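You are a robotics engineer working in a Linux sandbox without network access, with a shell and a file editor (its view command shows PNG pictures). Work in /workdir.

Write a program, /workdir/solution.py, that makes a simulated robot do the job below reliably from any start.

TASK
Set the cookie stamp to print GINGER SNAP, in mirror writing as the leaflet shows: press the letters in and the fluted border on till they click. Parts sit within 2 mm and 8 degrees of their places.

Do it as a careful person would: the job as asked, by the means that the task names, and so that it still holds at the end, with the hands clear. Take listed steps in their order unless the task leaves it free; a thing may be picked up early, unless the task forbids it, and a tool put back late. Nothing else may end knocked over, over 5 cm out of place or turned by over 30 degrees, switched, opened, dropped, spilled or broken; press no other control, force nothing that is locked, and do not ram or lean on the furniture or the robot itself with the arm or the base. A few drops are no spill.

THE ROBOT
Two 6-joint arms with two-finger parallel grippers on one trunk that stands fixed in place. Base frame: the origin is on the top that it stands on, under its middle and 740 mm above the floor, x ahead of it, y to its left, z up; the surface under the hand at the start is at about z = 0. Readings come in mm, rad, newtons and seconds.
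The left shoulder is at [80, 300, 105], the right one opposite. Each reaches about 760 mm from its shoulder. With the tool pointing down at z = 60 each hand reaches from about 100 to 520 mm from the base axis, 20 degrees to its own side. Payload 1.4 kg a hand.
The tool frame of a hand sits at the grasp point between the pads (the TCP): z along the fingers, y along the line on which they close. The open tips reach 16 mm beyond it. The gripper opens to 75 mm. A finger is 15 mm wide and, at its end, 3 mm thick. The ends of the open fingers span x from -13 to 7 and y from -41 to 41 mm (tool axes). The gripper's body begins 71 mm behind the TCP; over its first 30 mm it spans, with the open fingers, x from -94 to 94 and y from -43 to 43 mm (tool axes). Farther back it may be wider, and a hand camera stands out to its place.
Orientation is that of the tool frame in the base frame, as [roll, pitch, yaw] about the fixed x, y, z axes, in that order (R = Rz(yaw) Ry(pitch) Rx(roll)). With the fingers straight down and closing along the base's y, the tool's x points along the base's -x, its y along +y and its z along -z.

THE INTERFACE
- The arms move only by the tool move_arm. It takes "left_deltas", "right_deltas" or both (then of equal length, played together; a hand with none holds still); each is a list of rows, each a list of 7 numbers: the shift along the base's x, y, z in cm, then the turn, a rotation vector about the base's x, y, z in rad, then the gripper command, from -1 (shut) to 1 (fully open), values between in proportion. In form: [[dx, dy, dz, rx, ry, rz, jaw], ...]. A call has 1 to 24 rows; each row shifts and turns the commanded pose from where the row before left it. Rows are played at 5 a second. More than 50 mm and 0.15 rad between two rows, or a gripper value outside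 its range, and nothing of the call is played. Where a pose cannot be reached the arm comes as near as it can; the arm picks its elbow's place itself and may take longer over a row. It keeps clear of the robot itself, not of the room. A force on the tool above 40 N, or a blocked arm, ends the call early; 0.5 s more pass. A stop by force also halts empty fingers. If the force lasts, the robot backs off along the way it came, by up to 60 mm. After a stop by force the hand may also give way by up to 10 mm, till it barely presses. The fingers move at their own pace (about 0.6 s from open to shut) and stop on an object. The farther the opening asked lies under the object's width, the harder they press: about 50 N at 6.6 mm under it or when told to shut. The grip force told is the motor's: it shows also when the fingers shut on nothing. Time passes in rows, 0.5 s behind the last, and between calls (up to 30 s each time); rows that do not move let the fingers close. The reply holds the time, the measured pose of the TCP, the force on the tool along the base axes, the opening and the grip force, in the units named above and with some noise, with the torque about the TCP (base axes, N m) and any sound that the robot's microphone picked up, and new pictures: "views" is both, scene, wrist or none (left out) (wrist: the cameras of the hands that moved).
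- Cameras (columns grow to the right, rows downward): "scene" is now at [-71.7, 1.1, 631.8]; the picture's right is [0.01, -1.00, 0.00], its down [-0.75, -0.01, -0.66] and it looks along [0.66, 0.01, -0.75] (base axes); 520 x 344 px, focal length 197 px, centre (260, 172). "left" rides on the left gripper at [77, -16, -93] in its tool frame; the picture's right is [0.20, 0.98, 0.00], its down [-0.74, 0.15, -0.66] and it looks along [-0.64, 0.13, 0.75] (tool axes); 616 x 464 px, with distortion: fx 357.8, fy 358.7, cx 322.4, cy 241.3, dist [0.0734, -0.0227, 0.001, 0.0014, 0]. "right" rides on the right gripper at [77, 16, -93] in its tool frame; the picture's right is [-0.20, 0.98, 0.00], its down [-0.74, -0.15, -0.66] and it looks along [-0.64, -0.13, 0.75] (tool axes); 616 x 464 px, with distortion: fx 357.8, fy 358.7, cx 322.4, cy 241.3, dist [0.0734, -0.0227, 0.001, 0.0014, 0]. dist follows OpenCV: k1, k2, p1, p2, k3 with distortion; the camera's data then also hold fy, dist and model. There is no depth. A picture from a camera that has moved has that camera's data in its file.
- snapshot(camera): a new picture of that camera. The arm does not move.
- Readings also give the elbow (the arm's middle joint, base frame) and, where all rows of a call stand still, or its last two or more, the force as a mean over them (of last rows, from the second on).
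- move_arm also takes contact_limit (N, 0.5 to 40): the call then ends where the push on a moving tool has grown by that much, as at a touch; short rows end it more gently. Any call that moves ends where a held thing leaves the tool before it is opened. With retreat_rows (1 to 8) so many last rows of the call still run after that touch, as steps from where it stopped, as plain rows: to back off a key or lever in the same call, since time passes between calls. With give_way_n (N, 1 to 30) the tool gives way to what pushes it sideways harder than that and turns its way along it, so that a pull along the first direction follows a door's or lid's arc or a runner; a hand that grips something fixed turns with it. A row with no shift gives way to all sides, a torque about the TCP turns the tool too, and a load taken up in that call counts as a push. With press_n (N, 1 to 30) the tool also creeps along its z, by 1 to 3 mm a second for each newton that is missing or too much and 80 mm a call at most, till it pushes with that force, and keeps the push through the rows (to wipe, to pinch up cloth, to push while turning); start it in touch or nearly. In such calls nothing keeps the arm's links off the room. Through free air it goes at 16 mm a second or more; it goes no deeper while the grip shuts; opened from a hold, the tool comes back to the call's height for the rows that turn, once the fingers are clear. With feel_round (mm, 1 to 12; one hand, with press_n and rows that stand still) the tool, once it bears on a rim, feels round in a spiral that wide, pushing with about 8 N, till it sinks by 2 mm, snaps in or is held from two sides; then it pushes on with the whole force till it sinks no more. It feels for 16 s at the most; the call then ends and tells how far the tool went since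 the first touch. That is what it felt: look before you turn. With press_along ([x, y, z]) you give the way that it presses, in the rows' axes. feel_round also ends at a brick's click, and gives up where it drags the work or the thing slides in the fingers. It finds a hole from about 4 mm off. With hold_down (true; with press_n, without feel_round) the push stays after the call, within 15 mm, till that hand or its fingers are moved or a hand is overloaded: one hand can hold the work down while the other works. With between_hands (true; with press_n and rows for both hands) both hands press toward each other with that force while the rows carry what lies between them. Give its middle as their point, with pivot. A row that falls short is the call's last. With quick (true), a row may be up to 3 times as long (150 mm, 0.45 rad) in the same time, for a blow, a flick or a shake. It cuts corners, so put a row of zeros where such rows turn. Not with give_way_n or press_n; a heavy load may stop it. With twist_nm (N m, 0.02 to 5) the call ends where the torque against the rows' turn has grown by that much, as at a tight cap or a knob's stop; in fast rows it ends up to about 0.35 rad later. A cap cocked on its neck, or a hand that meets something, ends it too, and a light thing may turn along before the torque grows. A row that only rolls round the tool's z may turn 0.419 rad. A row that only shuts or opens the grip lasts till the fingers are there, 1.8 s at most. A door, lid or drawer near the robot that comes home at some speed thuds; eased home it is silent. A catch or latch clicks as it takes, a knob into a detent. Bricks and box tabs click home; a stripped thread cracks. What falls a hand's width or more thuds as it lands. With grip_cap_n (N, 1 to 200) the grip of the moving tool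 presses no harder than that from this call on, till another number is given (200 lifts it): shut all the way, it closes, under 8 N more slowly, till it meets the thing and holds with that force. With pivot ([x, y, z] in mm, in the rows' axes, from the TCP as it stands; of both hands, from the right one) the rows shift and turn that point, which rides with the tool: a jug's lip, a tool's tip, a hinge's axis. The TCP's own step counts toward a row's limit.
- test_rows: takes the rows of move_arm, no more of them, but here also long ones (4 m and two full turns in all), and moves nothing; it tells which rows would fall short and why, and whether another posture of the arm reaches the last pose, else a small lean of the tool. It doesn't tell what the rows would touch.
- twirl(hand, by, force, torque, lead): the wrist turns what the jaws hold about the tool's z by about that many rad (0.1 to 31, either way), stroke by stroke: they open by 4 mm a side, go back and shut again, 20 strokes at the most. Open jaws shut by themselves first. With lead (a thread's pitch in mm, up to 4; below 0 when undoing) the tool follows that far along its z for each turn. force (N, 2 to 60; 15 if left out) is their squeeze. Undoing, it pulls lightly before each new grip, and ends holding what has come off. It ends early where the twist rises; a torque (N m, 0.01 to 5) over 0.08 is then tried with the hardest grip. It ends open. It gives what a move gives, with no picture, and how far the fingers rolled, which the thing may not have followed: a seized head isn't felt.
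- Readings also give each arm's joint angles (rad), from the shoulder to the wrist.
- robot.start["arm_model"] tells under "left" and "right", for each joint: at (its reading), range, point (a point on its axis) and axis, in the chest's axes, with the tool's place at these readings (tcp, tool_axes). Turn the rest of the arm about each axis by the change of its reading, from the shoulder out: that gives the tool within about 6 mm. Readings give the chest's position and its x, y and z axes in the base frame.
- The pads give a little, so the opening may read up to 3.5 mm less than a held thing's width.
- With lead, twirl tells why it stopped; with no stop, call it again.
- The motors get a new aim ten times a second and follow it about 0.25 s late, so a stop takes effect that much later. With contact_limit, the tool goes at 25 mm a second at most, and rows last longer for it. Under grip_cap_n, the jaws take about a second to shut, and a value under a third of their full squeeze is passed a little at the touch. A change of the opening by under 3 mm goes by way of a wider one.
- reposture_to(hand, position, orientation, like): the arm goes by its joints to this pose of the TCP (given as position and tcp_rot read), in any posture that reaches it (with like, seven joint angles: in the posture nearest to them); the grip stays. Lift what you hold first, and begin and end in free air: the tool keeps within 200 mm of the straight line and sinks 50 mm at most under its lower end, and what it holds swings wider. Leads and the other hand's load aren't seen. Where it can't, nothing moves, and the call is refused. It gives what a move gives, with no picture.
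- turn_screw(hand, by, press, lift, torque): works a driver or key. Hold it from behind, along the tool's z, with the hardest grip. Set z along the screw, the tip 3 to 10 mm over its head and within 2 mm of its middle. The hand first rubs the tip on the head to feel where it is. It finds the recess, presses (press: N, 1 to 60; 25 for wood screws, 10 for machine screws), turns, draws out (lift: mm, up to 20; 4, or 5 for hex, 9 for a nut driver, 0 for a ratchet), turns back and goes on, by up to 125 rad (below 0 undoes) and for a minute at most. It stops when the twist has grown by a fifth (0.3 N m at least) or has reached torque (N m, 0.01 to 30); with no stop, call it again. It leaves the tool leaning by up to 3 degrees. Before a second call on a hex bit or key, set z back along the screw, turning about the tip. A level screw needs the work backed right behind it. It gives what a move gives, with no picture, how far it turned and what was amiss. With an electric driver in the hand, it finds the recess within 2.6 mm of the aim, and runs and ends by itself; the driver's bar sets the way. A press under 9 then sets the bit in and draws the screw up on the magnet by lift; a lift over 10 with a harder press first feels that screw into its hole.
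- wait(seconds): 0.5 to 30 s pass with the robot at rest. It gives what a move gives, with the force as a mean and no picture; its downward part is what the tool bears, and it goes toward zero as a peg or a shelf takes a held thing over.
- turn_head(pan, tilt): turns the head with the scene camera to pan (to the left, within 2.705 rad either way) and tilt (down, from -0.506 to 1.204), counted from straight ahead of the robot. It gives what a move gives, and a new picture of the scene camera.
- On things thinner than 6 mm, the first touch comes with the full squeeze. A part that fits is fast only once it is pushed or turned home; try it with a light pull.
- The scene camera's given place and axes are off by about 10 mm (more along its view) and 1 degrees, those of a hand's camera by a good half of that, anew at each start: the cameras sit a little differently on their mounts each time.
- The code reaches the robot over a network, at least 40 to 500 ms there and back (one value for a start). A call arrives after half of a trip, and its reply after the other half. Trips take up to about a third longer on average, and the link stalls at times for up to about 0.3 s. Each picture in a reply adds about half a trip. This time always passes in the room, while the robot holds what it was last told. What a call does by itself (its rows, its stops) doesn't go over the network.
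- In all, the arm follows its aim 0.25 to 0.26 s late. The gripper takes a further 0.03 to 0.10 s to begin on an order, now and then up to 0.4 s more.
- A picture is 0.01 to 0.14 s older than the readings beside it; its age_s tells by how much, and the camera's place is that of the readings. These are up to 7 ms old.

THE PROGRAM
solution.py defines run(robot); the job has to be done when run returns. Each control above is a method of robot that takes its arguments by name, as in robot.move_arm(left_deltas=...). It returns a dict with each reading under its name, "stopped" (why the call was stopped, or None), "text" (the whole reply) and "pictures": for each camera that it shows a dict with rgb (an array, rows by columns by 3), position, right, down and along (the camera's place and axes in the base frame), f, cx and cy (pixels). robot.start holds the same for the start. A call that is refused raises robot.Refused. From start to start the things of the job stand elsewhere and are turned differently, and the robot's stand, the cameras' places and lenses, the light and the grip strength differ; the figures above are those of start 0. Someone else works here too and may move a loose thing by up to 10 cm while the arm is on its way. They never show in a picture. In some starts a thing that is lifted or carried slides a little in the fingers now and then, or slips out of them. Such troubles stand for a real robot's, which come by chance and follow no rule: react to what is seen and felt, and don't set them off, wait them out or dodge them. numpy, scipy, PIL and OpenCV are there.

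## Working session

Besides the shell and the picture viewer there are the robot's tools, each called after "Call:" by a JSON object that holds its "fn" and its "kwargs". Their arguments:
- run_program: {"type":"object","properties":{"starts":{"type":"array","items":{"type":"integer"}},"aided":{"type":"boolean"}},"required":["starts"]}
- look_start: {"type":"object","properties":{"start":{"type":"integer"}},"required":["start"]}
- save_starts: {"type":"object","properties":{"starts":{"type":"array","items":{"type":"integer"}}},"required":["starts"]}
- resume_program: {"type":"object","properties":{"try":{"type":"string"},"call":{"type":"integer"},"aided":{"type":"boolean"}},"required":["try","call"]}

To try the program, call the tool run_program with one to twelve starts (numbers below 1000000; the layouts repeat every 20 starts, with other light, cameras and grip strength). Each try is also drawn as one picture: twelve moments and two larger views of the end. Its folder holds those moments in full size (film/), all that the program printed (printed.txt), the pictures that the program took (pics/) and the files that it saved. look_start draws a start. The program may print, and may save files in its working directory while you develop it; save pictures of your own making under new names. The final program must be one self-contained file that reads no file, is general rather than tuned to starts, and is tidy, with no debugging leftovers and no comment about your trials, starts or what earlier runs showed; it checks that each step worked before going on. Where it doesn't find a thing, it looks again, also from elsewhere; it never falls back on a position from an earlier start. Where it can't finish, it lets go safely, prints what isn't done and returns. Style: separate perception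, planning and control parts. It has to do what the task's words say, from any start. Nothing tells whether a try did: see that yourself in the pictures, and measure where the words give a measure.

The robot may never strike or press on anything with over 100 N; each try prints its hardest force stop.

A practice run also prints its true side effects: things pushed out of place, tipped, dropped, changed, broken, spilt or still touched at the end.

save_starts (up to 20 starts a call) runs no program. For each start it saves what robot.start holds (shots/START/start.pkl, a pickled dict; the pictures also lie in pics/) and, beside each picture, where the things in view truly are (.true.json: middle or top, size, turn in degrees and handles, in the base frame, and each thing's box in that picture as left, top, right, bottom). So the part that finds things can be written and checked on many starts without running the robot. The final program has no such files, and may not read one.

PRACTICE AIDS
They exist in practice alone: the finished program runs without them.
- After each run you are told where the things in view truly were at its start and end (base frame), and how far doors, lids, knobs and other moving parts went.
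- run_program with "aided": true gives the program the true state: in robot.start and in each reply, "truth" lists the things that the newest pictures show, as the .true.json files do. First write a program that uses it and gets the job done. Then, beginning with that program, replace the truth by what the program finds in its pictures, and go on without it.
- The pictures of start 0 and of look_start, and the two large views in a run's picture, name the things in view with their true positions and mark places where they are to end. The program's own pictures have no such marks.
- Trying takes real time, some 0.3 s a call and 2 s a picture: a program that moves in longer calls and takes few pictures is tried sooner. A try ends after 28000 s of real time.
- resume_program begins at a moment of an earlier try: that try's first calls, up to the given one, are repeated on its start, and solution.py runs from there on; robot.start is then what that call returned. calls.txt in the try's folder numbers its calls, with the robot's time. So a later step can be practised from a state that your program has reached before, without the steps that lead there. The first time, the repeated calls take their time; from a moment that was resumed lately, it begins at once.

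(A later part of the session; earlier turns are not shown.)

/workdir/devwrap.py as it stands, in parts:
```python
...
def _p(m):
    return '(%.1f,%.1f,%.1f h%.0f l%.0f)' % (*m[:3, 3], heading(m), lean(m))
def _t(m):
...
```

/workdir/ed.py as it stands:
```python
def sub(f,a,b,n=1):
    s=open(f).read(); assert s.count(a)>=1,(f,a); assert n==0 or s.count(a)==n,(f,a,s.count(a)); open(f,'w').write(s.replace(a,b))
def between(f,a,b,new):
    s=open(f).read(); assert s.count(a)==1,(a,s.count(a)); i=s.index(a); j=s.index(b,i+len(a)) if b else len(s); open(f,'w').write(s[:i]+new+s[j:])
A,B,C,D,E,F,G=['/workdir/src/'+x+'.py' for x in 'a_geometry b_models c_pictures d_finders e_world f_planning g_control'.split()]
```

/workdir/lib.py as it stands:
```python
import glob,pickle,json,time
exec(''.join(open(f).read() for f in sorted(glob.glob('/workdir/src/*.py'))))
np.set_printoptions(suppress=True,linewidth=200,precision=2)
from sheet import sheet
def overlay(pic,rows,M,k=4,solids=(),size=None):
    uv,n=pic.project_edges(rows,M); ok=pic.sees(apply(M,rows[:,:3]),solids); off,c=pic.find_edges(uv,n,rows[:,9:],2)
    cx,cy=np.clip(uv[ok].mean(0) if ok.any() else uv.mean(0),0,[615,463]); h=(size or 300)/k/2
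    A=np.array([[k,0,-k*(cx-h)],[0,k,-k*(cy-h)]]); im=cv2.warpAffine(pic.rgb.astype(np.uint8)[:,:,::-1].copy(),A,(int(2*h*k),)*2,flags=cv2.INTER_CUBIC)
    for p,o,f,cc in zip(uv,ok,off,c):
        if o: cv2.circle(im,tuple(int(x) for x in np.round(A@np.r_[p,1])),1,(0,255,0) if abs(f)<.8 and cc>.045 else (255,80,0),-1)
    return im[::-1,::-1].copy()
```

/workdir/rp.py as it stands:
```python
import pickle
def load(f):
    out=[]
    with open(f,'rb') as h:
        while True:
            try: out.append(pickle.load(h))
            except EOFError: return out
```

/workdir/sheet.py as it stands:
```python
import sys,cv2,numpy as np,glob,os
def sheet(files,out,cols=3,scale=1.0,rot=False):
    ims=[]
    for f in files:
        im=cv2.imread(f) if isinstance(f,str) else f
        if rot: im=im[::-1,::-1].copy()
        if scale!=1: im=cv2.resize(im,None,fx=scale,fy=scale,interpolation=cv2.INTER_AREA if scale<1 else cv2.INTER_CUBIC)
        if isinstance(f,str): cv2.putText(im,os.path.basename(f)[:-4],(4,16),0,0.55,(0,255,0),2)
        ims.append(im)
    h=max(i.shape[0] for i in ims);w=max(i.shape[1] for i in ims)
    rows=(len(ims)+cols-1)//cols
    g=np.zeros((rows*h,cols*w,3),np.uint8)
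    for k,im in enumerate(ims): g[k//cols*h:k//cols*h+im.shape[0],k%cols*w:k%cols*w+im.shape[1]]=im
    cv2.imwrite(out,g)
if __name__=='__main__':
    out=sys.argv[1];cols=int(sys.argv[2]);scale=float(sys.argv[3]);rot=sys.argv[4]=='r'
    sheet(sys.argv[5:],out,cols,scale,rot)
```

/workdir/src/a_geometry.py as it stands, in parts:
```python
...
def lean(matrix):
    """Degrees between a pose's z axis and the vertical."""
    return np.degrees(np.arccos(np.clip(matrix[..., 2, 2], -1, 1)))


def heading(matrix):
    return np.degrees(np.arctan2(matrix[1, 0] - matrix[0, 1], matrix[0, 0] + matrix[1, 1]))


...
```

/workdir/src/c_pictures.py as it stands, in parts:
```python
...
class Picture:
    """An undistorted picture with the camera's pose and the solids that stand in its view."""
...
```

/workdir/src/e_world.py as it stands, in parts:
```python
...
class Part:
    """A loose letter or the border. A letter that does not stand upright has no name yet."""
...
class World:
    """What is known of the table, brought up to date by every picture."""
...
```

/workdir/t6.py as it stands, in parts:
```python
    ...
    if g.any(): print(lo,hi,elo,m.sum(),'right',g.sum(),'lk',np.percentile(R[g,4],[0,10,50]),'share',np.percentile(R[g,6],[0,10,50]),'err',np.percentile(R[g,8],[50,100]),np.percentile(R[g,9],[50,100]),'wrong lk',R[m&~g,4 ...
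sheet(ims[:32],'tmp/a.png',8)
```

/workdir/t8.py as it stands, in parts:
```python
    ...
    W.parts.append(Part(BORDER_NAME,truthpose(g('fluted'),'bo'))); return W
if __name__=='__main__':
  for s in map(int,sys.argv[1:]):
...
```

```bash
cd /workdir && wc runs/014_start0/log.txt && grep -v find_stamp runs/014_start0/log.txt | head -150 | cut -c1-230
```

```text
  1904  19615 134496 runs/014_start0/log.txt
   0     0  survey 
   3     5  calibrate left
   3     5    go_to_view 
   4     8    <- go_to_view True
   5     8    go_to_view 
   6    13    <- go_to_view True
   7    13    go_to_view 
   8    17    <- go_to_view True
   9    17    go_to_view 
  10    20    <- go_to_view True
  11    20    go_to_view 
  12    22    <- go_to_view True
  13    22    go_to_view 
  14    24    <- go_to_view True
  15    24    go_to_view 
  16    26    <- go_to_view True
  17    26    go_to_view 
  18    29    <- go_to_view True
  19    29    go_to_view 
  20    32    <- go_to_view True
  21    32    go_to_view 
  22    34    <- go_to_view True
  23    34    go_to_view 
  24    38    <- go_to_view True
  25    38    go_to_view 
  26    41    <- go_to_view True
  27    41    calibrate  -> [(381.3,87.1,34.0 h-0 l0) [1.3 2.1 1.7 2.2 3.  2.4 2.4]]
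  27    41    SEE#15 st(381.9,87.9,34.4 h-0 l1) bo(388,-180) G(499,-9) | known bG  0.6s
  27    41    find_tipped  -> None
  27    41    SEE#17 st(380.3,87.8,33.4 h-1 l0) P(528,345) A(497,42)!!19 | known bGPA  1.3s
  27    41    SEE#19 st(382.1,85.5,33.8 h-0 l1) G(498,-11) A(503,38) G(355,231) | known bGPAG  0.4s
  27    41    SEE#21 st(381.2,84.6,34.8 h-1 l1) N(471,227) E(295,186) | known bGPAGNE  0.5s
  27    41    SEE#23 st(380.9,84.9,33.5 h-0 l1) G(354,231) E(294,186) S(453,371) | known bGPAGNES  0.5s
  27    41    SEE#25 st(381.4,87.9,33.0 h-0 l1) bo(387,-180) G(496,-5)!!16 A(499,43)!!17 E(293,188) | known bGPAGNES  0.6s
  27    41    SEE#27 st(383.1,87.7,35.2 h-0 l0) bo(388,-187)!!18 G(498,-7) | known bGPAGNES  0.8s
  27    41  go_to_view 8 [left]
  28    49  <- go_to_view True
  29    49  SEE#29 nostamp P(522,347)!!17 G(352,236)!!15 S(447,372)!!15 | known bGPAGNES  0.4s
  29    49  go_to_view 8 [left]
  30    52  <- go_to_view True
  31    52  SEE#31 nostamp  | known bGPAGNES  0.3s
  31    52  go_to_view 8 [left]
  32    55  <- go_to_view True
  33    55  SEE#33 nostamp  | known bGPAGNES  0.3s
  33    55  go_to_view 8 [left]
  34    58  <- go_to_view True
  35    58  SEE#35 nostamp N(469,231) | known bGPAGNES  0.4s
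  35    58  go_to_view 8 [left]
  36    62  <- go_to_view True
  37    62  SEE#37 st(375.8,87.1,37.3 h-0 l1)!!20  | known bGPAGNES  0.4s
  37    62  go_to_view 8 [left]
  38    66  <- go_to_view True
  39    66  SEE#39 nostamp N(470,229) S(450,369) | known bGPAGNES  0.3s
  39    66  go_to_view 8 [left]
  40    70  <- go_to_view True
  41    70  SEE#41 nostamp  | known bGPAGNES  0.3s
  41    70  calibrate right
  42    73    go_to_view 
  43    77    <- go_to_view True
  44    77    go_to_view 
  46    84    <- go_to_view True
  47    84    go_to_view 
  48    88    <- go_to_view True
  49    88    go_to_view 
  50    91    <- go_to_view True
  51    91    go_to_view 
  52    94    <- go_to_view True
  53    94    go_to_view 
  54    99    <- go_to_view True
  55    99    go_to_view 
  56   102    <- go_to_view True
  57   102    go_to_view 
  58   104    <- go_to_view True
  59   104    go_to_view 
  60   107    <- go_to_view True
  61   107    calibrate  -> [(381.5,93.5,34.0 h1 l0) [1.9 1.3 2.5 1.6 2.2 1.9 2.4]]
  61   107    SEE#49 st(382.2,93.3,35.0 h1 l1)  | known bGPAGNES  0.4s
  61   107    SEE#51 st(381.3,94.2,33.9 h1 l1) A(503,50) G(351,239)!!17 N(465,238)!!17 E(290,195)!!17 | known bGPAGNES  0.6s
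  61   107    SEE#53 st(380.1,94.0,33.2 h1 l1)!!16 G(350,236)!!17 R(314,-140) | known bGPAGNESR  0.5s
  61   107    SEE#55 st(381.6,92.8,32.9 h1 l1) bo(392,-173) R(314,-141) | known bGPAGNESR  0.4s
  61   107    SEE#57 st(379.3,95.5,34.2 h1 l3)!!16 bo(389,-170) | known bGPAGNESR  0.5s
  61   107    SEE#59 st(380.9,94.2,34.2 h1 l1) G(351,240)!!16 N(466,238)!!17 E(291,193)!!16 | known bGPAGNESR  0.4s
  61   107    SEE#61 st(381.7,92.6,34.3 h1 l1) bo(391,-171) A(504,47) G(352,237)!!16 E(293,192) R(315,-141) | known bGPAGNESR  0.4s
  61   107  go_to_view 8 [right]
  62   114  <- go_to_view True
  63   114  SEE#63 nostamp bo(388,-172) N(205,-186) I(308,-291) | known bGPAGNESRNI  0.3s
  63   114  install G (19.0,-50.0,-10.0 h-90 l0)
  63   114    choose_pick  -> Pick 7.1 left G(498.5,-7.2,2.3 h20 l1) (502.5,-5.9,20.1 tilt35)
  63   114    choose_pick  -> Pick 1.8 left G(351.7,237.4,1.3 h-82 l1) (351.6,237.2,17.1 tilt10)
  63   114    pick_up Pick 1.8 left G(351.7,237.4,1.3 h-82 l1) (351.6,237.2,17.1 tilt10)
  66   120      SEE#66 st(380.1,89.2,34.3 h-1 l1)!!15 G(354,235) N(469,230) E(293,188) | known bGPAGNESRNI  0.4s
  67   122      settle (354.0,234.5,35.3 tilt9) err [1.3 1.9 0.3] n 1 True
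  68   123      settle (354.0,234.5,15.3 tilt9) err [1.5 1.  0.3] n 1 True
  69   123      SEE#69 st(379.9,89.1,34.3 h-1 l1)!!15 G(354,234) N(469,230) E(293,188) | known bGPAGNESRNI  0.4s
  72   128      SEE#72 nostamp bo(385,-180)!!16 N(469,231) E(293,188) | known bGPANESRNI | held G(357.0,235.1,68.6 h-83 l1) True grip[  1.8  -0.2 -27.6  -0.7  -9.6   0.5] 0.5s
  72   128    choose_put  -> Put 4.9 False (19.0,-50.0,-10.0 h-90 l0)
  72   128    insert (19.0,-50.0,-10.0 h-90 l0)
  74   130      SEE#74 st(382.2,88.4,33.3 h-0 l1) bo(386,-175) G(497,-6) A(503,41) N(202,-188)!!15 | known bGPANESRNI | held G(398.7,34.5,71.9 h-91 l4) True grip[  2.3  -0.1 -28.1   0.5  -8.2   1.2] 0.5s
  76   133      settle (400.7,38.7,68.9 tilt9) err [0.5 0.5 0.4] n 2 True
  77   133      SEE#77 st(381.9,88.8,33.7 h-0 l1) bo(386,-176) G(498,-7) A(503,40) N(201,-188)!!16 | known bGPANESRNI | held G(401.1,39.9,54.0 h-91 l1) True grip[  2.   -0.  -27.8   0.5  -9.4   0.8] 0.4s
  83   139      settle (400.4,38.5,52.6 tilt10) err [1.6 0.  0.5] n 6 True
  84   139      SEE#84 st(381.4,87.6,33.5 h-0 l1) G(497,-9)!!15 A(502,39) N(199,-190)!!18 | known bGPANESRNI | held G(399.1,39.6,38.0 h-91 l2) True grip[  2.1  -0.1 -27.9  -0.2  -9.3   0.2] 0.4s
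  88   143      settle (400.0,37.3,52.7 tilt10) err [0.3 0.5 0.4] n 4 True
  89   143      SEE#89 st(382.2,88.2,34.4 h-0 l1) bo(387,-178) G(499,-10) A(503,40) N(201,-190)!!17 | known bGPANESRNI | held G(401.1,38.2,39.6 h-90 l1) True grip[  2.3  -0.2 -28.   -0.3  -9.4   0.1] 0.5s
  90   149      ** move_arm ['stopped in row 2 (left hand): it sank and bears again, or is held from two sides; the commanded pose is now the measured one', 'snap'] ([413.2, 31.7, 58.2], [2.4, -2.7, 3.6], 18.9) clock: 148.9 left_p
  90   149      let_go 
  92   152      <- let_go G(400.0,36.9,24.6 h-90 l1)
  92   152    <- insert [G(400.0,36.9,24.6 h-90 l1) True]
  93   152    SEE#93 st(382.0,88.4,33.7 h-0 l1) bo(387,-187)!!18 G(497,-7) A(502,40) N(201,-189)!!16 | known bGPANESRNI  0.4s
  93   152    secure_letter 0
  93   152      check_socket 0 -> 0.13
  93   152    <- secure_letter True
  93   152  <- install True
  93   152  install I (19.0,-30.0,-10.0 h-90 l0)
  93   152    choose_pick  -> Pick 3.5 right I(308.2,-291.1,4.0 h43 l1) (309.4,-289.8,20.6 tilt20)
  93   152    pick_up Pick 3.5 right I(308.2,-291.1,4.0 h43 l1) (309.4,-289.8,20.6 tilt20)
  96   159      SEE#96 st(372.6,87.1,38.0 h2 l1)!!23 bo(389,-169) I(308,-291) | known bGPANESRNI  0.4s
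  97   161      settle (309.6,-289.2,41.7 tilt20) err [1.5 1.1 1.4] n 1 True
 101   165      settle (309.6,-289.2,21.7 tilt20) err [1.1 0.4 0.5] n 4 True
 102   165      find_tipped  -> Fit 0.75 70 (313.7,-284.7,7.8 h-51 l46)
 102   165      find_tipped  -> None
 102   165      SEE#102 nostamp bo(388,-171) ?(307,-290) N(317,-122)!!119 | known bGPANESRN?N  1.8s
 103   169      ** move_arm ["stopped in row 6 (right hand): the force on the tool changed by as much as was asked; the commanded pose now lies on the row's line, as far along as the tool got"] ([311.4, -300.7, 34.1], [-1.4, 0.6, 
 103   169      settle (305.4,-293.5,19.3 tilt50) err [ 0.2  0.4 78. ] n 1 False
 104   169      SEE#104 nostamp bo(394,-168) | known bGPANESRN?N  0.3s
 104   169      TROUBLE the fingers do not get round it
 105   171    choose_pick  -> Pick 10.7 right ?(313.7,-284.7,7.8 h-51 l46) (306.5,-290.4,17.0 tilt34)
 105   171    pick_up Pick 10.7 right ?(313.7,-284.7,7.8 h-51 l46) (306.5,-290.4,17.0 tilt34)
 107   173      find_tipped  -> None
 107   173      SEE#107 st(375.3,80.9,35.7 h-4 l2)!!22 bo(393,-168) | known bGPANESRN?N  1.2s
 107   173      forget ?(313.7,-284.7,7.8 h-51 l46) -> None
 107   173      TROUBLE it is not where it was
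 107   173    go_to_view 0.00 None
 108   177    <- go_to_view True
 109   177    SEE#109 nostamp bo(389,-172) N(205,-187) I(310,-291) | known bGPANESRNNI  0.5s
 109   177    choose_pick  -> Pick 9.8 right I(309.7,-291.4,5.1 h39 l1) (310.6,-290.6,21.3 tilt14)
 109   177    pick_up Pick 9.8 right I(309.7,-291.4,5.1 h39 l1) (310.6,-290.6,21.3 tilt14)
 111   180      SEE#111 nostamp bo(389,-169) I(309,-291) | known bGPANESRNNI  0.4s
 113   182      settle (309.5,-290.3,41.5 tilt15) err [1.3 1.7 0.3] n 2 True
 114   184      settle (309.5,-290.3,21.5 tilt15) err [0.8 1.2 0.6] n 1 True
 115   184      find_tipped  -> Fit 0.77 56 (302.3,-296.5,17.8 h33 l107)
 115   184      SEE#115 nostamp bo(389,-170) ?(312,-291) | known bGPANESRNN?  1.0s
 115   184      TROUBLE out of reach
 116   186    choose_pick  -> Pick 19.3 right ?(302.3,-296.5,17.8 h33 l107) (312.3,-290.5,15.2 tilt12)
 116   186    pick_up Pick 19.3 right ?(302.3,-296.5,17.8 h33 l107) (312.3,-290.5,15.2 tilt12)
 118   188      SEE#118 nostamp bo(385,-171) I(307,-292) | known bGPANESRNNI  0.3s
 118   188      TROUBLE it lies otherwise than thought
 118   188    choose_pick  -> Pick 12.5 right I(306.7,-291.8,6.1 h39 l1) (305.6,-292.6,21.2 tilt1)
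 118   188    pick_up Pick 12.5 right I(306.7,-291.8,6.1 h39 l1) (305.6,-292.6,21.2 tilt1)
 120   190      SEE#120 nostamp bo(388,-171) I(309,-292) | known bGPANESRNNI  0.3s
```

View /workdir/runs/014_start0/film.png

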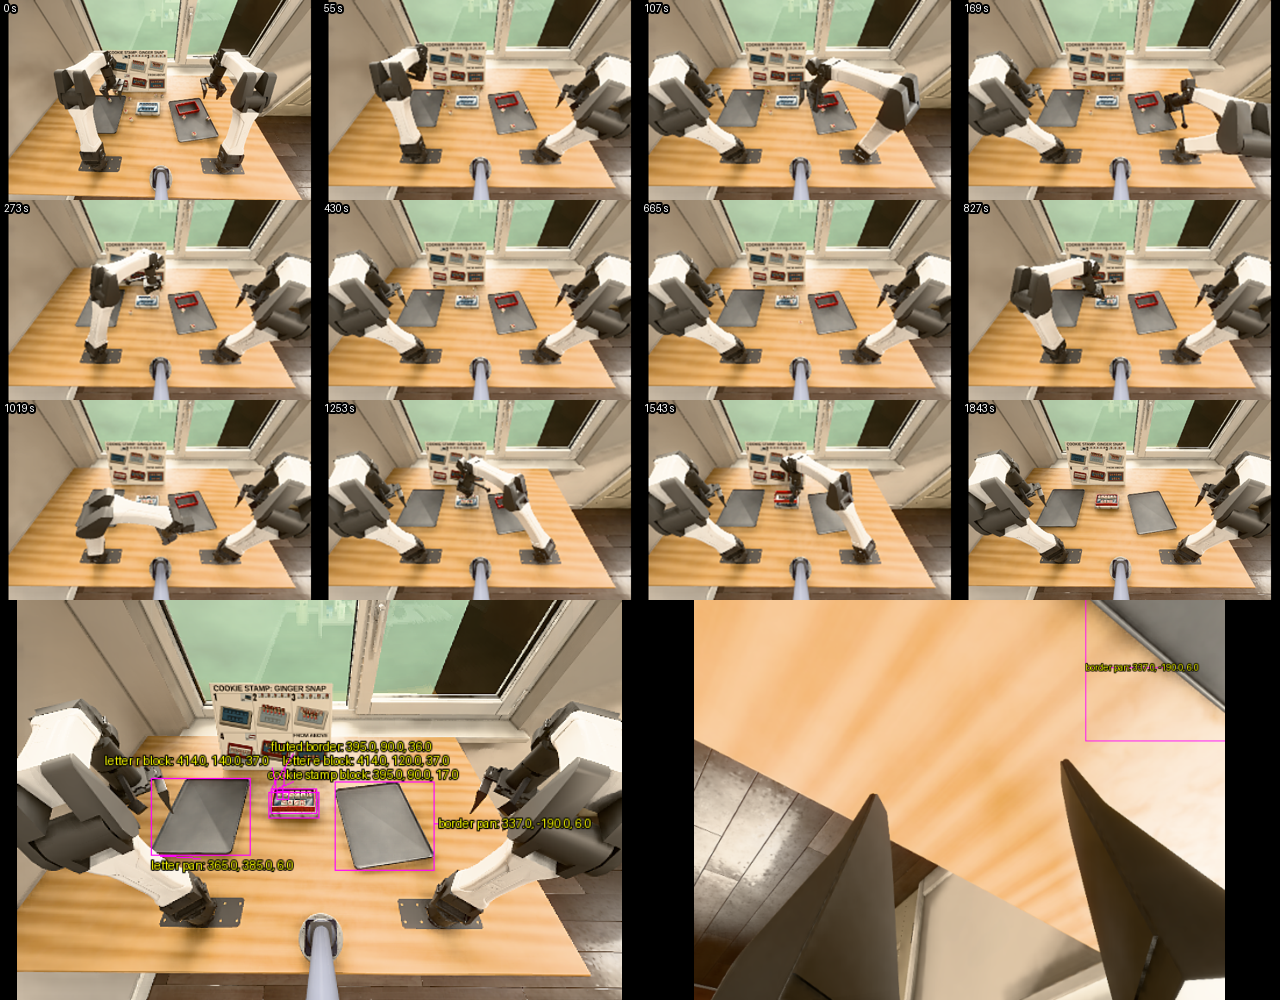

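```bash
cd /workdir && cat > rl.py <<'EOF'
from lib import *
from rp import load
from PIL import Image
import os,sys
_c={}
def rundir(r): return r if '/' in r else glob.glob(f'/workdir/runs/{r}*')[0]
def looks(r):
    if r not in _c: _c[r]={s['call']:s for s in load(rundir(r)+'/looks.pkl')}
    return _c[r]
def data(r,call,side=None):
    f=glob.glob(rundir(r)+'/pics/%03d_%s.png'%(call,side or '*'))[0]; d=json.load(open(f[:-3]+'json')); d['rgb']=np.array(Image.open(f).convert('RGB')); return d
def state(r,call):
    s=looks(r)[call]; p=Picture(data(r,call,s['side']),s['camera'],s['solids'])
    W=World(s['leaflet'],s['stamp']); W.filled=set(s['filled']); W.parts=[Part(*x) for x in s['parts']]; W.leaflet_doubt=0
    return p,W,(Part(*s['held']) if s['held'] else None),s
def P(m): return '(%.1f,%.1f,%.1f h%.0f l%.0f)' % (*m[:3, 3], heading(m), lean(m))
def raw(r,calls,cols=3,scale=1,out='tmp/a.png'):
    ims=[]
    for c in calls:
        im=np.ascontiguousarray(data(r,c)['rgb'][::-1,::-1,::-1]); im=cv2.resize(im,None,fx=scale,fy=scale,interpolation=cv2.INTER_AREA); cv2.putText(im,str(c),(5,20),0,.7,(0,255,0),2); ims.append(im)
    tile(ims,cols,out)
def tile(ims,cols=3,out='tmp/a.png'):
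    ims=list(ims)
    while len(ims)%cols: ims.append(ims[0]*0)
    cv2.imwrite('/workdir/'+out,np.vstack([np.hstack(ims[i:i+cols]) for i in range(0,len(ims),cols)]))
if __name__=='__main__':
    raw(sys.argv[1],list(map(int,sys.argv[2:])),3 if len(sys.argv)>6 else 2,.75 if len(sys.argv)>6 else 1)
EOF
ls runs/014_start0/pics | wc -l; du -sh runs/014_start0; grep -v -e find_stamp -e go_to_view runs/014_start0/log.txt | awk '$1>=190 && $1<=300' | cut -c1-200 | sed 's/| known [a-zA-Z?]*//' | head -130
```

```text
816
160M	runs/014_start0
 190   291      ** move_arm ['stopped in row 2 (left hand): it sank and bears again, or is held from two sides; the commanded pose is now the measured one', 'snap'] ([413.5, 71.8, 57.7], [-1.2, -0.8, 
 190   291      let_go 
 192   293      <- let_go N(400.1,77.6,24.5 h-90 l1)
 192   293    <- insert [N(400.1,77.6,24.5 h-90 l1) True]
 193   293    SEE#193 st(381.9,88.6,34.8 h-0 l1) bo(388,-191)!!22 A(503,39)   0.5s
 193   293    secure_letter 2
 193   293      check_socket 2 -> -0.10
 193   293    <- secure_letter True
 193   293  <- install True
 193   293  install G (19.0,10.0,-10.0 h-90 l0)
 193   293    choose_pick  -> Pick 7.2 left G(496.5,-7.4,2.3 h20 l0) (500.7,-6.1,20.1 tilt35)
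 193   293    pick_up Pick 7.2 left G(496.5,-7.4,2.3 h20 l0) (500.7,-6.1,20.1 tilt35)
 195   298      SEE#195 nostamp G(498,-11)!!15 A(503,38)   0.4s
 199   303      settle (502.1,-8.9,39.1 tilt35) err [0.4 1.4 0.2] n 4 True
 201   305      settle (502.1,-8.9,19.1 tilt35) err [0.7 1.1 0.2] n 2 True
 202   305      SEE#202 nostamp G(498,-9)   0.4s
 205   309      SEE#205 nostamp A(504,38)  | held G(501.9,-15.3,59.2 h20 l3) True grip[  4.9  -0.2 -29.4  -0.1 -37.2  -0.2] 0.4s
 205   309    choose_put  -> Put 1.5 False (19.0,10.0,-10.0 h-90 l0)
 205   309    insert (19.0,10.0,-10.0 h-90 l0)
 207   313      SEE#207 st(382.9,88.4,33.9 h-0 l1) bo(388,-196)!!26 A(501,44)!!15  | held G(398.0,110.3,63.7 h-89 l16) True grip[  6.   -0.1 -29.9  -0.5 -52.2   1.1] 0.6s
 207   313      TROUBLE the stamp or the part has moved
 207   313    choose_put  -> Put 14.5 (190.0,0.0,2.6 h-120 l19) False
 207   313    put_down (190.0,0.0,2.6 h-120 l19)
 209   317      find_tipped  -> Fit 0.80 57 (197.8,-199.2,3.4 h-5 l45)
 209   317      SEE#209 nostamp ?(198,-208)!!29  | held G(187.2,-6.3,59.6 h-121 l3) True grip[  3.3  -0.2 -29.   -0.2 -36.8   0.6] 1.2s
 210   320      settle (184.5,-9.1,31.8 tilt18) err [1.6 1.5 0.7] n 1 True
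 211   321      settle (184.5,-9.1,17.3 tilt18) err [0.6 1.3 0.3] n 1 True
 211   321      let_go 
 213   324      <- let_go G(190.5,0.1,3.5 h-120 l19)
 214   324      SEE#214 nostamp R(313,-151)!!15 G(192,1)   0.5s
 214   324      forget G(191.8,0.7,1.2 h-120 l1) -> None
 214   324    choose_pick  -> Pick 11.5 right ?(197.8,-199.2,3.4 h-5 l45) (197.6,-207.9,12.9 tilt15)
 214   324    pick_up Pick 11.5 right ?(197.8,-199.2,3.4 h-5 l45) (197.6,-207.9,12.9 tilt15)
 217   334      find_tipped  -> None
 217   334      find_tipped  -> None
 217   334      SEE#217 nostamp N(314,-137)!!110 N(205,-185)   1.9s
 217   334      forget ?(197.8,-199.2,3.4 h-5 l45) -> None
 217   334      TROUBLE it is not where it was
 219   338    SEE#219 nostamp bo(397,-162)!!19 R(314,-139) N(206,-186) G(192,4)   0.5s
 219   338    choose_pick  -> Pick 1.6 left G(191.7,4.3,1.3 h-118 l0) (192.0,4.9,16.7 tilt5)
 219   338    pick_up Pick 1.6 left G(191.7,4.3,1.3 h-118 l0) (192.0,4.9,16.7 tilt5)
 222   348      SEE#222 nostamp R(312,-151)!!16 G(191,1)   0.5s
 223   350      settle (191.4,1.4,36.2 tilt5) err [1.1 1.3 0.6] n 1 True
 225   352      settle (191.4,1.4,16.2 tilt5) err [1.2 1.2 0.5] n 2 True
 226   352      SEE#226 nostamp G(192,1)   0.4s
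 229   356      SEE#229 nostamp R(312,-152)!!16  | held G(192.4,0.5,53.8 h-122 l0) True grip[  1.7  -0.2 -27.4   0.   -5.3  -0.1] 0.5s
 229   356    choose_put  -> Put -0.7 False (19.0,10.0,-10.0 h-90 l0)
 229   356    insert (19.0,10.0,-10.0 h-90 l0)
 231   359      SEE#231 st(381.2,88.0,33.9 h-0 l1) A(500,41)!!16  | held G(401.1,100.4,71.1 h-91 l2) True grip[  1.3  -0.3 -27.1  -1.7  -4.6  -0.7] 0.5s
 233   362      settle (400.4,98.1,67.9 tilt5) err [1.1 1.  0.4] n 2 True
 234   362      SEE#234 st(382.3,89.3,34.7 h-0 l0) A(502,42)  | held G(401.7,98.2,53.9 h-91 l1) True grip[  1.2  -0.3 -26.8  -1.   -5.   -0.9] 0.6s
 236   365      settle (401.3,99.3,52.1 tilt6) err [0.8 0.1 0.5] n 2 True
 237   365      SEE#237 st(382.1,89.4,33.9 h-0 l1) A(501,44)  | held G(402.6,100.9,38.6 h-90 l0) True grip[  1.6  -0.4 -27.2  -1.   -5.2  -1.1] 0.7s
 238   367      settle (401.0,99.8,51.6 tilt6) err [0.7 0.1 0.4] n 1 True
 239   367      SEE#239 st(381.2,88.1,33.7 h-0 l1) A(500,43)!!16  | held G(401.6,99.9,38.0 h-90 l1) True grip[  1.4  -0.3 -27.   -0.6  -5.1  -0.7] 0.6s
 241   369      settle (400.2,98.2,51.2 tilt6) err [0.2 0.  0.4] n 2 True
 242   369      SEE#242 st(381.2,88.2,33.9 h-0 l1) A(501,41)!!16  | held G(400.3,98.6,37.9 h-90 l1) True grip[  1.5  -0.3 -27.2  -0.5  -5.1  -0.5] 0.6s
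 243   378      ** move_arm ['stopped in row 2 (left hand): it sank and bears again, or is held from two sides; the commanded pose is now the measured one', 'snap'] ([413.3, 91.8, 56.0], [2.5, -2.3, 4
 243   378      let_go 
 245   380      <- let_go G(399.7,96.6,24.2 h-90 l1)
 245   380    <- insert [G(399.7,96.6,24.2 h-90 l1) True]
 246   380    SEE#246 st(381.2,87.9,34.9 h-0 l1) bo(386,-191)!!23 A(500,42)!!16   0.6s
 246   380    secure_letter 3
 246   380      check_socket 3 -> -0.21
 246   380    <- secure_letter True
 246   380  <- install True
 246   380  install E (19.0,30.0,-10.0 h-90 l0)
 246   380    choose_pick  -> Pick 2.0 left E(290.9,192.2,-0.5 h31 l1) (290.3,192.0,14.9 tilt5)
 246   380    pick_up Pick 2.0 left E(290.9,192.2,-0.5 h31 l1) (290.3,192.0,14.9 tilt5)
 248   385      SEE#248 st(381.8,87.4,33.1 h-1 l1) E(294,188)   0.5s
 249   387      settle (293.8,187.6,34.4 tilt5) err [1.1 1.9 1. ] n 1 True
 252   391      settle (293.8,187.6,14.4 tilt5) err [1.3 1.1 0.2] n 3 True
 253   391      SEE#253 nostamp E(293,186)   0.5s
 254   392      settle (292.4,185.8,15.2 tilt5) err [1.  0.9 0.3] n 1 True
 255   392      SEE#255 nostamp E(293,186)   0.5s
 258   396      SEE#258 st(379.6,85.3,34.4 h-1 l1)!!16 P(524,340)!!17  | held E(292.9,185.7,68.8 h28 l1) True grip[  2.   -0.3 -30.4  -0.5  -5.4  -0.4] 0.5s
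 258   396    choose_put  -> Put -1.6 False (19.0,30.0,-10.0 h-90 l0)
 258   396    insert (19.0,30.0,-10.0 h-90 l0)
 260   401      SEE#260 st(380.5,87.1,33.6 h-0 l1) bo(385,-189)!!21 A(499,41)!!17  | held E(399.9,117.5,70.9 h-91 l1) True grip[  1.5  -0.3 -29.9  -0.5  -5.2  -0.4] 0.6s
 262   404      settle (399.6,117.2,70.2 tilt6) err [0.7 1.2 0.3] n 2 True
 263   404      SEE#263 st(381.9,88.9,34.2 h-0 l1) bo(388,-192)!!22 A(500,44)!!16  | held E(399.7,118.1,53.3 h-91 l1) True grip[  0.9  -0.3 -29.4  -0.5  -5.2  -0.3] 0.6s
 265   406      settle (400.8,118.6,53.8 tilt6) err [0.4 1.4 0.1] n 2 True
 266   406      SEE#266 st(382.0,89.2,34.7 h-0 l1) A(500,45)!!16  | held E(402.1,119.3,36.5 h-91 l1) True grip[  1.2  -0.3 -29.7  -0.4  -5.2  -0.6] 0.6s
 267   412      ** move_arm ['stopped in row 2 (left hand): it sank and bears again, or is held from two sides; the commanded pose is now the measured one', 'snap'] ([414.4, 113.3, 58.4], [0.1, -0.9, 
 267   412      let_go 
 269   414      <- let_go E(400.6,117.7,24.1 h-90 l1)
 269   414    <- insert [E(400.6,117.7,24.1 h-90 l1) True]
 270   414    SEE#270 st(382.1,89.3,35.0 h-0 l1) bo(389,-197)!!27 A(500,45)!!16   0.6s
 270   414    secure_letter 4
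 270   414      check_socket 4 -> 0.11
 270   414    <- secure_letter True
 270   414  <- install True
 270   414  install R (19.0,50.0,-10.0 h-90 l0)
 270   414    choose_pick  -> Pick 7.8 right R(312.2,-151.6,3.4 h-140 l0) (315.4,-148.8,21.2 tilt35)
 270   414    pick_up Pick 7.8 right R(312.2,-151.6,3.4 h-140 l0) (315.4,-148.8,21.2 tilt35)
 273   422      SEE#273 st(373.2,84.1,36.7 h1 l1)!!23 bo(393,-169)   0.5s
 273   422      forget R(312.2,-151.6,3.4 h-140 l0) -> None
 273   422      TROUBLE it is not where it was
 275   427    SEE#275 nostamp bo(387,-171) N(203,-186) R(311,-140)   0.5s
 275   427    choose_pick  -> Pick 10.7 left R(311.1,-140.3,4.6 h-139 l1) (308.7,-142.2,20.4 tilt11)
 275   427    pick_up Pick 10.7 left R(311.1,-140.3,4.6 h-139 l1) (308.7,-142.2,20.4 tilt11)
 278   435      SEE#278 nostamp bo(388,-179) R(312,-147)   0.6s
 278   435      TROUBLE it lies otherwise than thought
 278   435    choose_pick  -> Pick 12.1 right R(311.5,-147.1,6.4 h-141 l1) (311.1,-147.3,21.8 tilt4)
 278   435    pick_up Pick 12.1 right R(311.5,-147.1,6.4 h-141 l1) (311.1,-147.3,21.8 tilt4)
 281   444      find_tipped  -> None
 281   444      SEE#281 st(377.6,88.5,35.6 h1 l1)!!18    1.4s
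 281   444      forget R(311.5,-147.1,6.4 h-141 l1) -> None
 281   444      TROUBLE it is not where it was
 283   447    SEE#283 nostamp A(502,48)   0.6s
 285   450    SEE#285 nostamp R(315,-140)   0.5s
 285   450    choose_pick  -> Pick 15.6 left R(314.7,-140.5,3.1 h-139 l1) (312.3,-142.4,18.9 tilt10)
 285   450    pick_up Pick 15.6 left R(314.7,-140.5,3.1 h-139 l1) (312.3,-142.4,18.9 tilt10)
 288   458      SEE#288 nostamp R(311,-147)   0.6s
 288   458      TROUBLE it lies otherwise than thought
 288   458    choose_pick  -> Pick 12.1 right R(311.3,-147.5,6.7 h-141 l1) (308.9,-149.3,22.6 tilt11)
 288   458    pick_up Pick 12.1 right R(311.3,-147.5,6.7 h-141 l1) (308.9,-149.3,22.6 tilt11)
 291   467      SEE#291 nostamp bo(388,-173) R(312,-142)   0.5s
 292   469      settle (309.9,-144.4,40.7 tilt11) err [0.6 0.6 0.5] n 1 True
 293   470      settle (309.9,-144.4,20.7 tilt11) err [0.3 1.  0.5] n 1 True
 294   470      SEE#294 nostamp bo(388,-172) R(311,-142)   0.4s
 297   474      SEE#297 nostamp   | held R(314.8,-141.7,51.9 h-138 l1) True grip[  -1.1   -0.2  -29.4   14.7   -0.  -179. ] 0.5s
 297   474    choose_put  -> Put 10.5 (190.0,0.0,0.0 h-120 l0) False
 297   474    put_down (190.0,0.0,0.0 h-120 l0)
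 299   476      SEE#299 nostamp   | held R(193.4,-2.5,56.8 h-120 l1) True grip[  -1.4   -0.1  -29.9   14.8    0.6 -179.3] 0.3s
 300   479      settle (188.0,-3.1,30.0 tilt9) err [2.1 1.4 0.8] n 1 True
```

```bash
cd /workdir && python rl.py 014 102 115 207 209 217 273 281 107 205 && grep -v -e find_stamp -e go_to_view runs/014_start0/log.txt | awk '$1>=350 && $1<=425' | cut -c1-170 | sed 's/| known [a-zA-Z?]*//' | grep -e SEE -e TROU -e pick_up
```

```text
Traceback (most recent call last):
  File "/workdir/rl.py", line 27, in <module>
    raw(sys.argv[1],list(map(int,sys.argv[2:])),3 if len(sys.argv)>6 else 2,.75 if len(sys.argv)>6 else 1)
    ~~~^^^^^^^^^^^^^^^^^^^^^^^^^^^^^^^^^^^^^^^^^^^^^^^^^^^^^^^^^^^^^^^^^^^^^^^^^^^^^^^^^^^^^^^^^^^^^^^^^^^
  File "/workdir/rl.py", line 20, in raw
    im=np.ascontiguousarray(data(r,c)['rgb'][::-1,::-1,::-1]); im=cv2.resize(im,None,fx=scale,fy=scale,interpolation=cv2.INTER_AREA); cv2.putText(im,str(c),(5,20),0,.7,(0,255,0),2); ims.append(im)
                            ~~~~^^^^^
  File "/workdir/rl.py", line 11, in data
    f=glob.glob(rundir(r)+'/pics/%03d_%s.png'%(call,side or '*'))[0]; d=json.load(open(f[:-3]+'json')); d['rgb']=np.array(Image.open(f).convert('RGB')); return d
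      ~~~~~~~~~~~~~~~~~~~~~~~~~~~~~~~~~~~~~~~~~~~~~~~~~~~~~~~~~~~^^^
IndexError: list index out of range
```

View /workdir/tmp/a.png

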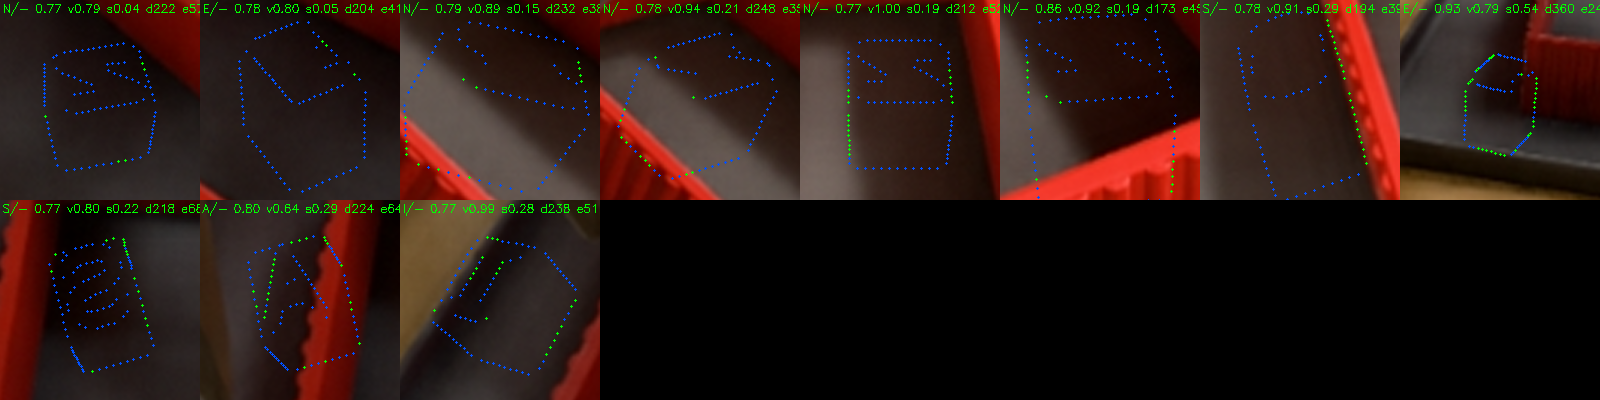

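```bash
cd /workdir && ls runs/014_start0/pics | grep png | sed -n '1,40p' | tr '\n' ' '; ls runs/014_start0/pics | grep png | wc -l; grep -c snapshot runs/014_start0/calls.txt; sed -n '100,103p' runs/014_start0/calls.txt; ls runs/014_start0/pics | grep png | tail -5; df -h /workdir | tail -1
```

```text
000_left.png 000_right.png 000_scene.png 003_scene.png 005_left.png 008_left.png 010_left.png 013_left.png 015_left.png 017_left.png 020_left.png 022_left.png 025_left.png 027_left.png 030_left.png 032_left.png 035_left.png 037_left.png 040_left.png 042_left.png 045_left.png 047_left.png 050_left.png 054_right.png 058_right.png 061_right.png 063_right.png 066_right.png 069_right.png 071_right.png 073_right.png 076_right.png 079_right.png 083_left.png 086_left.png 090_left.png 092_left.png 095_left.png 1001_left.png 1003_left.png 408
404
100 164.2 s move_arm
101 165.0 s move_arm
102 165.2 s snapshot
103 168.8 s move_arm
987_left.png
989_left.png
991_left.png
997_left.png
999_left.png
/dev/vda        252G  2.0G   80G   3% /
```

```bash
cd /workdir && python - <<'EOF'
from ed import *
between('rl.py','def data(r,call','def state','''def files(r):
    if (r,'f') not in _c:
        calls=[int(l.split()[0]) for l in open(rundir(r)+'/calls.txt') if 'snapshot' in l]
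        fs=sorted((f for f in glob.glob(rundir(r)+'/pics/*.png') if 'scene' not in f and '/000_' not in f),key=lambda f:int(os.path.basename(f).split('_')[0]))
        mine=[x[2]['_call'] for x in load(rundir(r)+'/replies.pkl')[1:] if x[0]=='snapshot']
        _c[r,'f']=dict(zip(mine[::-1],fs[::-1]))
    return _c[r,'f']
def data(r,call,side=None):
    f=files(r)[call]; d=json.load(open(f[:-3]+'json')); d['rgb']=np.array(Image.open(f).convert('RGB')); return d
''')
EOF
python rl.py 014 102 115 207 209 217 273 281 107 205 && grep -v -e find_stamp -e go_to_view runs/014_start0/log.txt | awk '$1>=350 && $1<=425' | cut -c1-170 | sed 's/| known [a-zA-Z?]*//' | grep -e SEE -e TROU -e pick_up
```

```text
 350   546      SEE#350 st(382.1,88.9,34.9 h-0 l1) A(501,42)!!15  | held S(364.4,59.6,39.5 h90 l1) True grip[ -0.2   0.2 -27.4   8.7  -0.7 179.1] 0.6s
 354   561    SEE#354 st(381.5,87.5,34.8 h-0 l1) bo(388,-186)!!17 A(502,39)   0.4s
 354   561    pick_up Pick 6.9 left N(317.2,-122.0,0.2 h50 l1) (315.8,-124.1,15.6 tilt4)
 356   566      SEE#356 nostamp bo(388,-176) ?(385,-132)!!175   1.8s
 356   566      TROUBLE it is not where it was
 356   566    pick_up Pick 7.7 right N(201.2,-191.2,5.5 h17 l1) (202.0,-191.0,21.7 tilt16)
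 359   575      SEE#359 st(372.3,87.7,36.4 h2 l0)!!23 bo(386,-174) ?(209,-186)   1.2s
 359   575      TROUBLE it lies otherwise than thought
 359   575    pick_up Pick 11.3 right ?(392.8,-131.4,16.0 h-169 l41) (384.6,-131.8,25.9 tilt23)
 361   579      SEE#361 nostamp A(504,47)   0.6s
 361   579      TROUBLE it is not where it was
 361   579    pick_up Pick 19.7 right ?(198.1,-188.6,16.8 h16 l115) (208.7,-185.5,12.7 tilt13)
 363   582      SEE#363 nostamp N(203,-188)   0.4s
 363   582      TROUBLE it lies otherwise than thought
 363   582    pick_up Pick 8.3 right N(203.4,-188.5,4.1 h15 l2) (204.4,-187.8,20.3 tilt14)
 365   584      SEE#365 nostamp bo(380,-180)!!21 ?(208,-185)   1.3s
 365   584      TROUBLE it lies otherwise than thought
 365   584    pick_up Pick 19.6 right ?(197.6,-188.0,16.6 h12 l113) (208.7,-185.4,12.8 tilt17)
 367   588      SEE#367 nostamp N(204,-188)   0.4s
 367   588      TROUBLE it lies otherwise than thought
 367   588    pick_up Pick 8.1 right N(203.5,-188.3,3.9 h15 l2) (204.6,-187.4,20.0 tilt14)
 369   590      SEE#369 nostamp bo(380,-180)!!21   1.4s
 369   590      TROUBLE it is not where it was
 371   595    SEE#371 nostamp bo(388,-170) N(204,-186)   1.1s
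 371   595    pick_up Pick 11.1 right N(204.3,-186.6,2.4 h15 l2) (205.0,-185.9,18.6 tilt16)
 373   600      SEE#373 nostamp    1.4s
 373   600      TROUBLE it is not where it was
 375   605    SEE#375 nostamp bo(387,-170) N(204,-186)   0.5s
 375   605    pick_up Pick 11.5 right N(204.1,-185.8,5.0 h15 l0) (202.7,-186.1,20.0 tilt0)
 377   608      SEE#377 nostamp N(205,-187)   0.4s
 380   612      SEE#380 nostamp ?(208,-187)   0.6s
 380   612      TROUBLE out of reach
 381   614    pick_up Pick 19.3 right ?(196.3,-189.4,15.6 h9 l104) (207.9,-186.9,13.7 tilt14)
 383   615      SEE#383 nostamp N(203,-188)   0.5s
 383   615      TROUBLE it lies otherwise than thought
 383   615    pick_up Pick 11.5 right N(203.4,-188.4,3.1 h15 l2) (203.9,-189.4,18.1 tilt2)
 385   620      SEE#385 nostamp N(206,-186)   0.6s
 391   626      SEE#391 nostamp N(206,-187)   0.4s
 394   629      SEE#394 st(375.6,89.3,35.7 h2 l1)!!20   | held N(209.9,-182.9,56.8 h16 l2) True grip[  0.1  -1.  -27.1  -1.6  -0.6 -88.9] 0.6s
 396   632      SEE#396 st(379.1,91.7,34.5 h1 l0)!!16   | held N(230.0,-1.5,54.3 h1 l0) True grip[  0.1  -1.1 -27.3  -1.5  -0.4 -88.7] 0.5s
 401   639      SEE#401 st(378.8,91.5,35.8 h1 l0)!!16 N(230,-0)   0.5s
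 403   642    SEE#403 st(381.2,94.3,34.4 h1 l0) A(504,50) N(230,1)   0.7s
 403   642    pick_up Pick 1.9 left N(230.5,1.0,-0.5 h-0 l1) (229.7,1.1,14.9 tilt5)
 406   650      SEE#406 nostamp N(229,-5)   0.5s
 411   655      SEE#411 nostamp ?(225,-6)!!18   1.4s
 411   655      TROUBLE out of reach
 412   658    pick_up Pick 19.2 left ?(213.5,-5.9,19.9 h4 l107) (225.2,-5.5,17.4 tilt11)
 414   660      SEE#414 nostamp N(227,-4)!!17   0.6s
 414   660      TROUBLE it lies otherwise than thought
 414   660    pick_up Pick 3.2 right N(226.5,-3.9,0.8 h-1 l0) (228.4,-3.9,17.4 tilt20)
 417   668      SEE#417 st(376.6,91.4,35.3 h1 l1)!!18 bo(392,-173)   1.5s
 417   668      TROUBLE it is not where it was
 419   673    SEE#419 st(379.3,93.8,33.9 h1 l1)!!16 bo(389,-171) N(228,-0)!!15   0.6s
 419   673    pick_up Pick 3.1 left N(227.7,-0.6,-0.4 h-180 l1) (229.5,-0.2,16.2 tilt20)
 422   681      SEE#422 nostamp bo(391,-183)   1.4s
 422   681      TROUBLE it is not where it was
 424   686    SEE#424 nostamp bo(399,-182) N(229,-6)   0.5s
 424   686    pick_up Pick 3.1 left N(229.3,-6.0,2.3 h-1 l1) (226.0,-5.8,18.1 tilt10)
```

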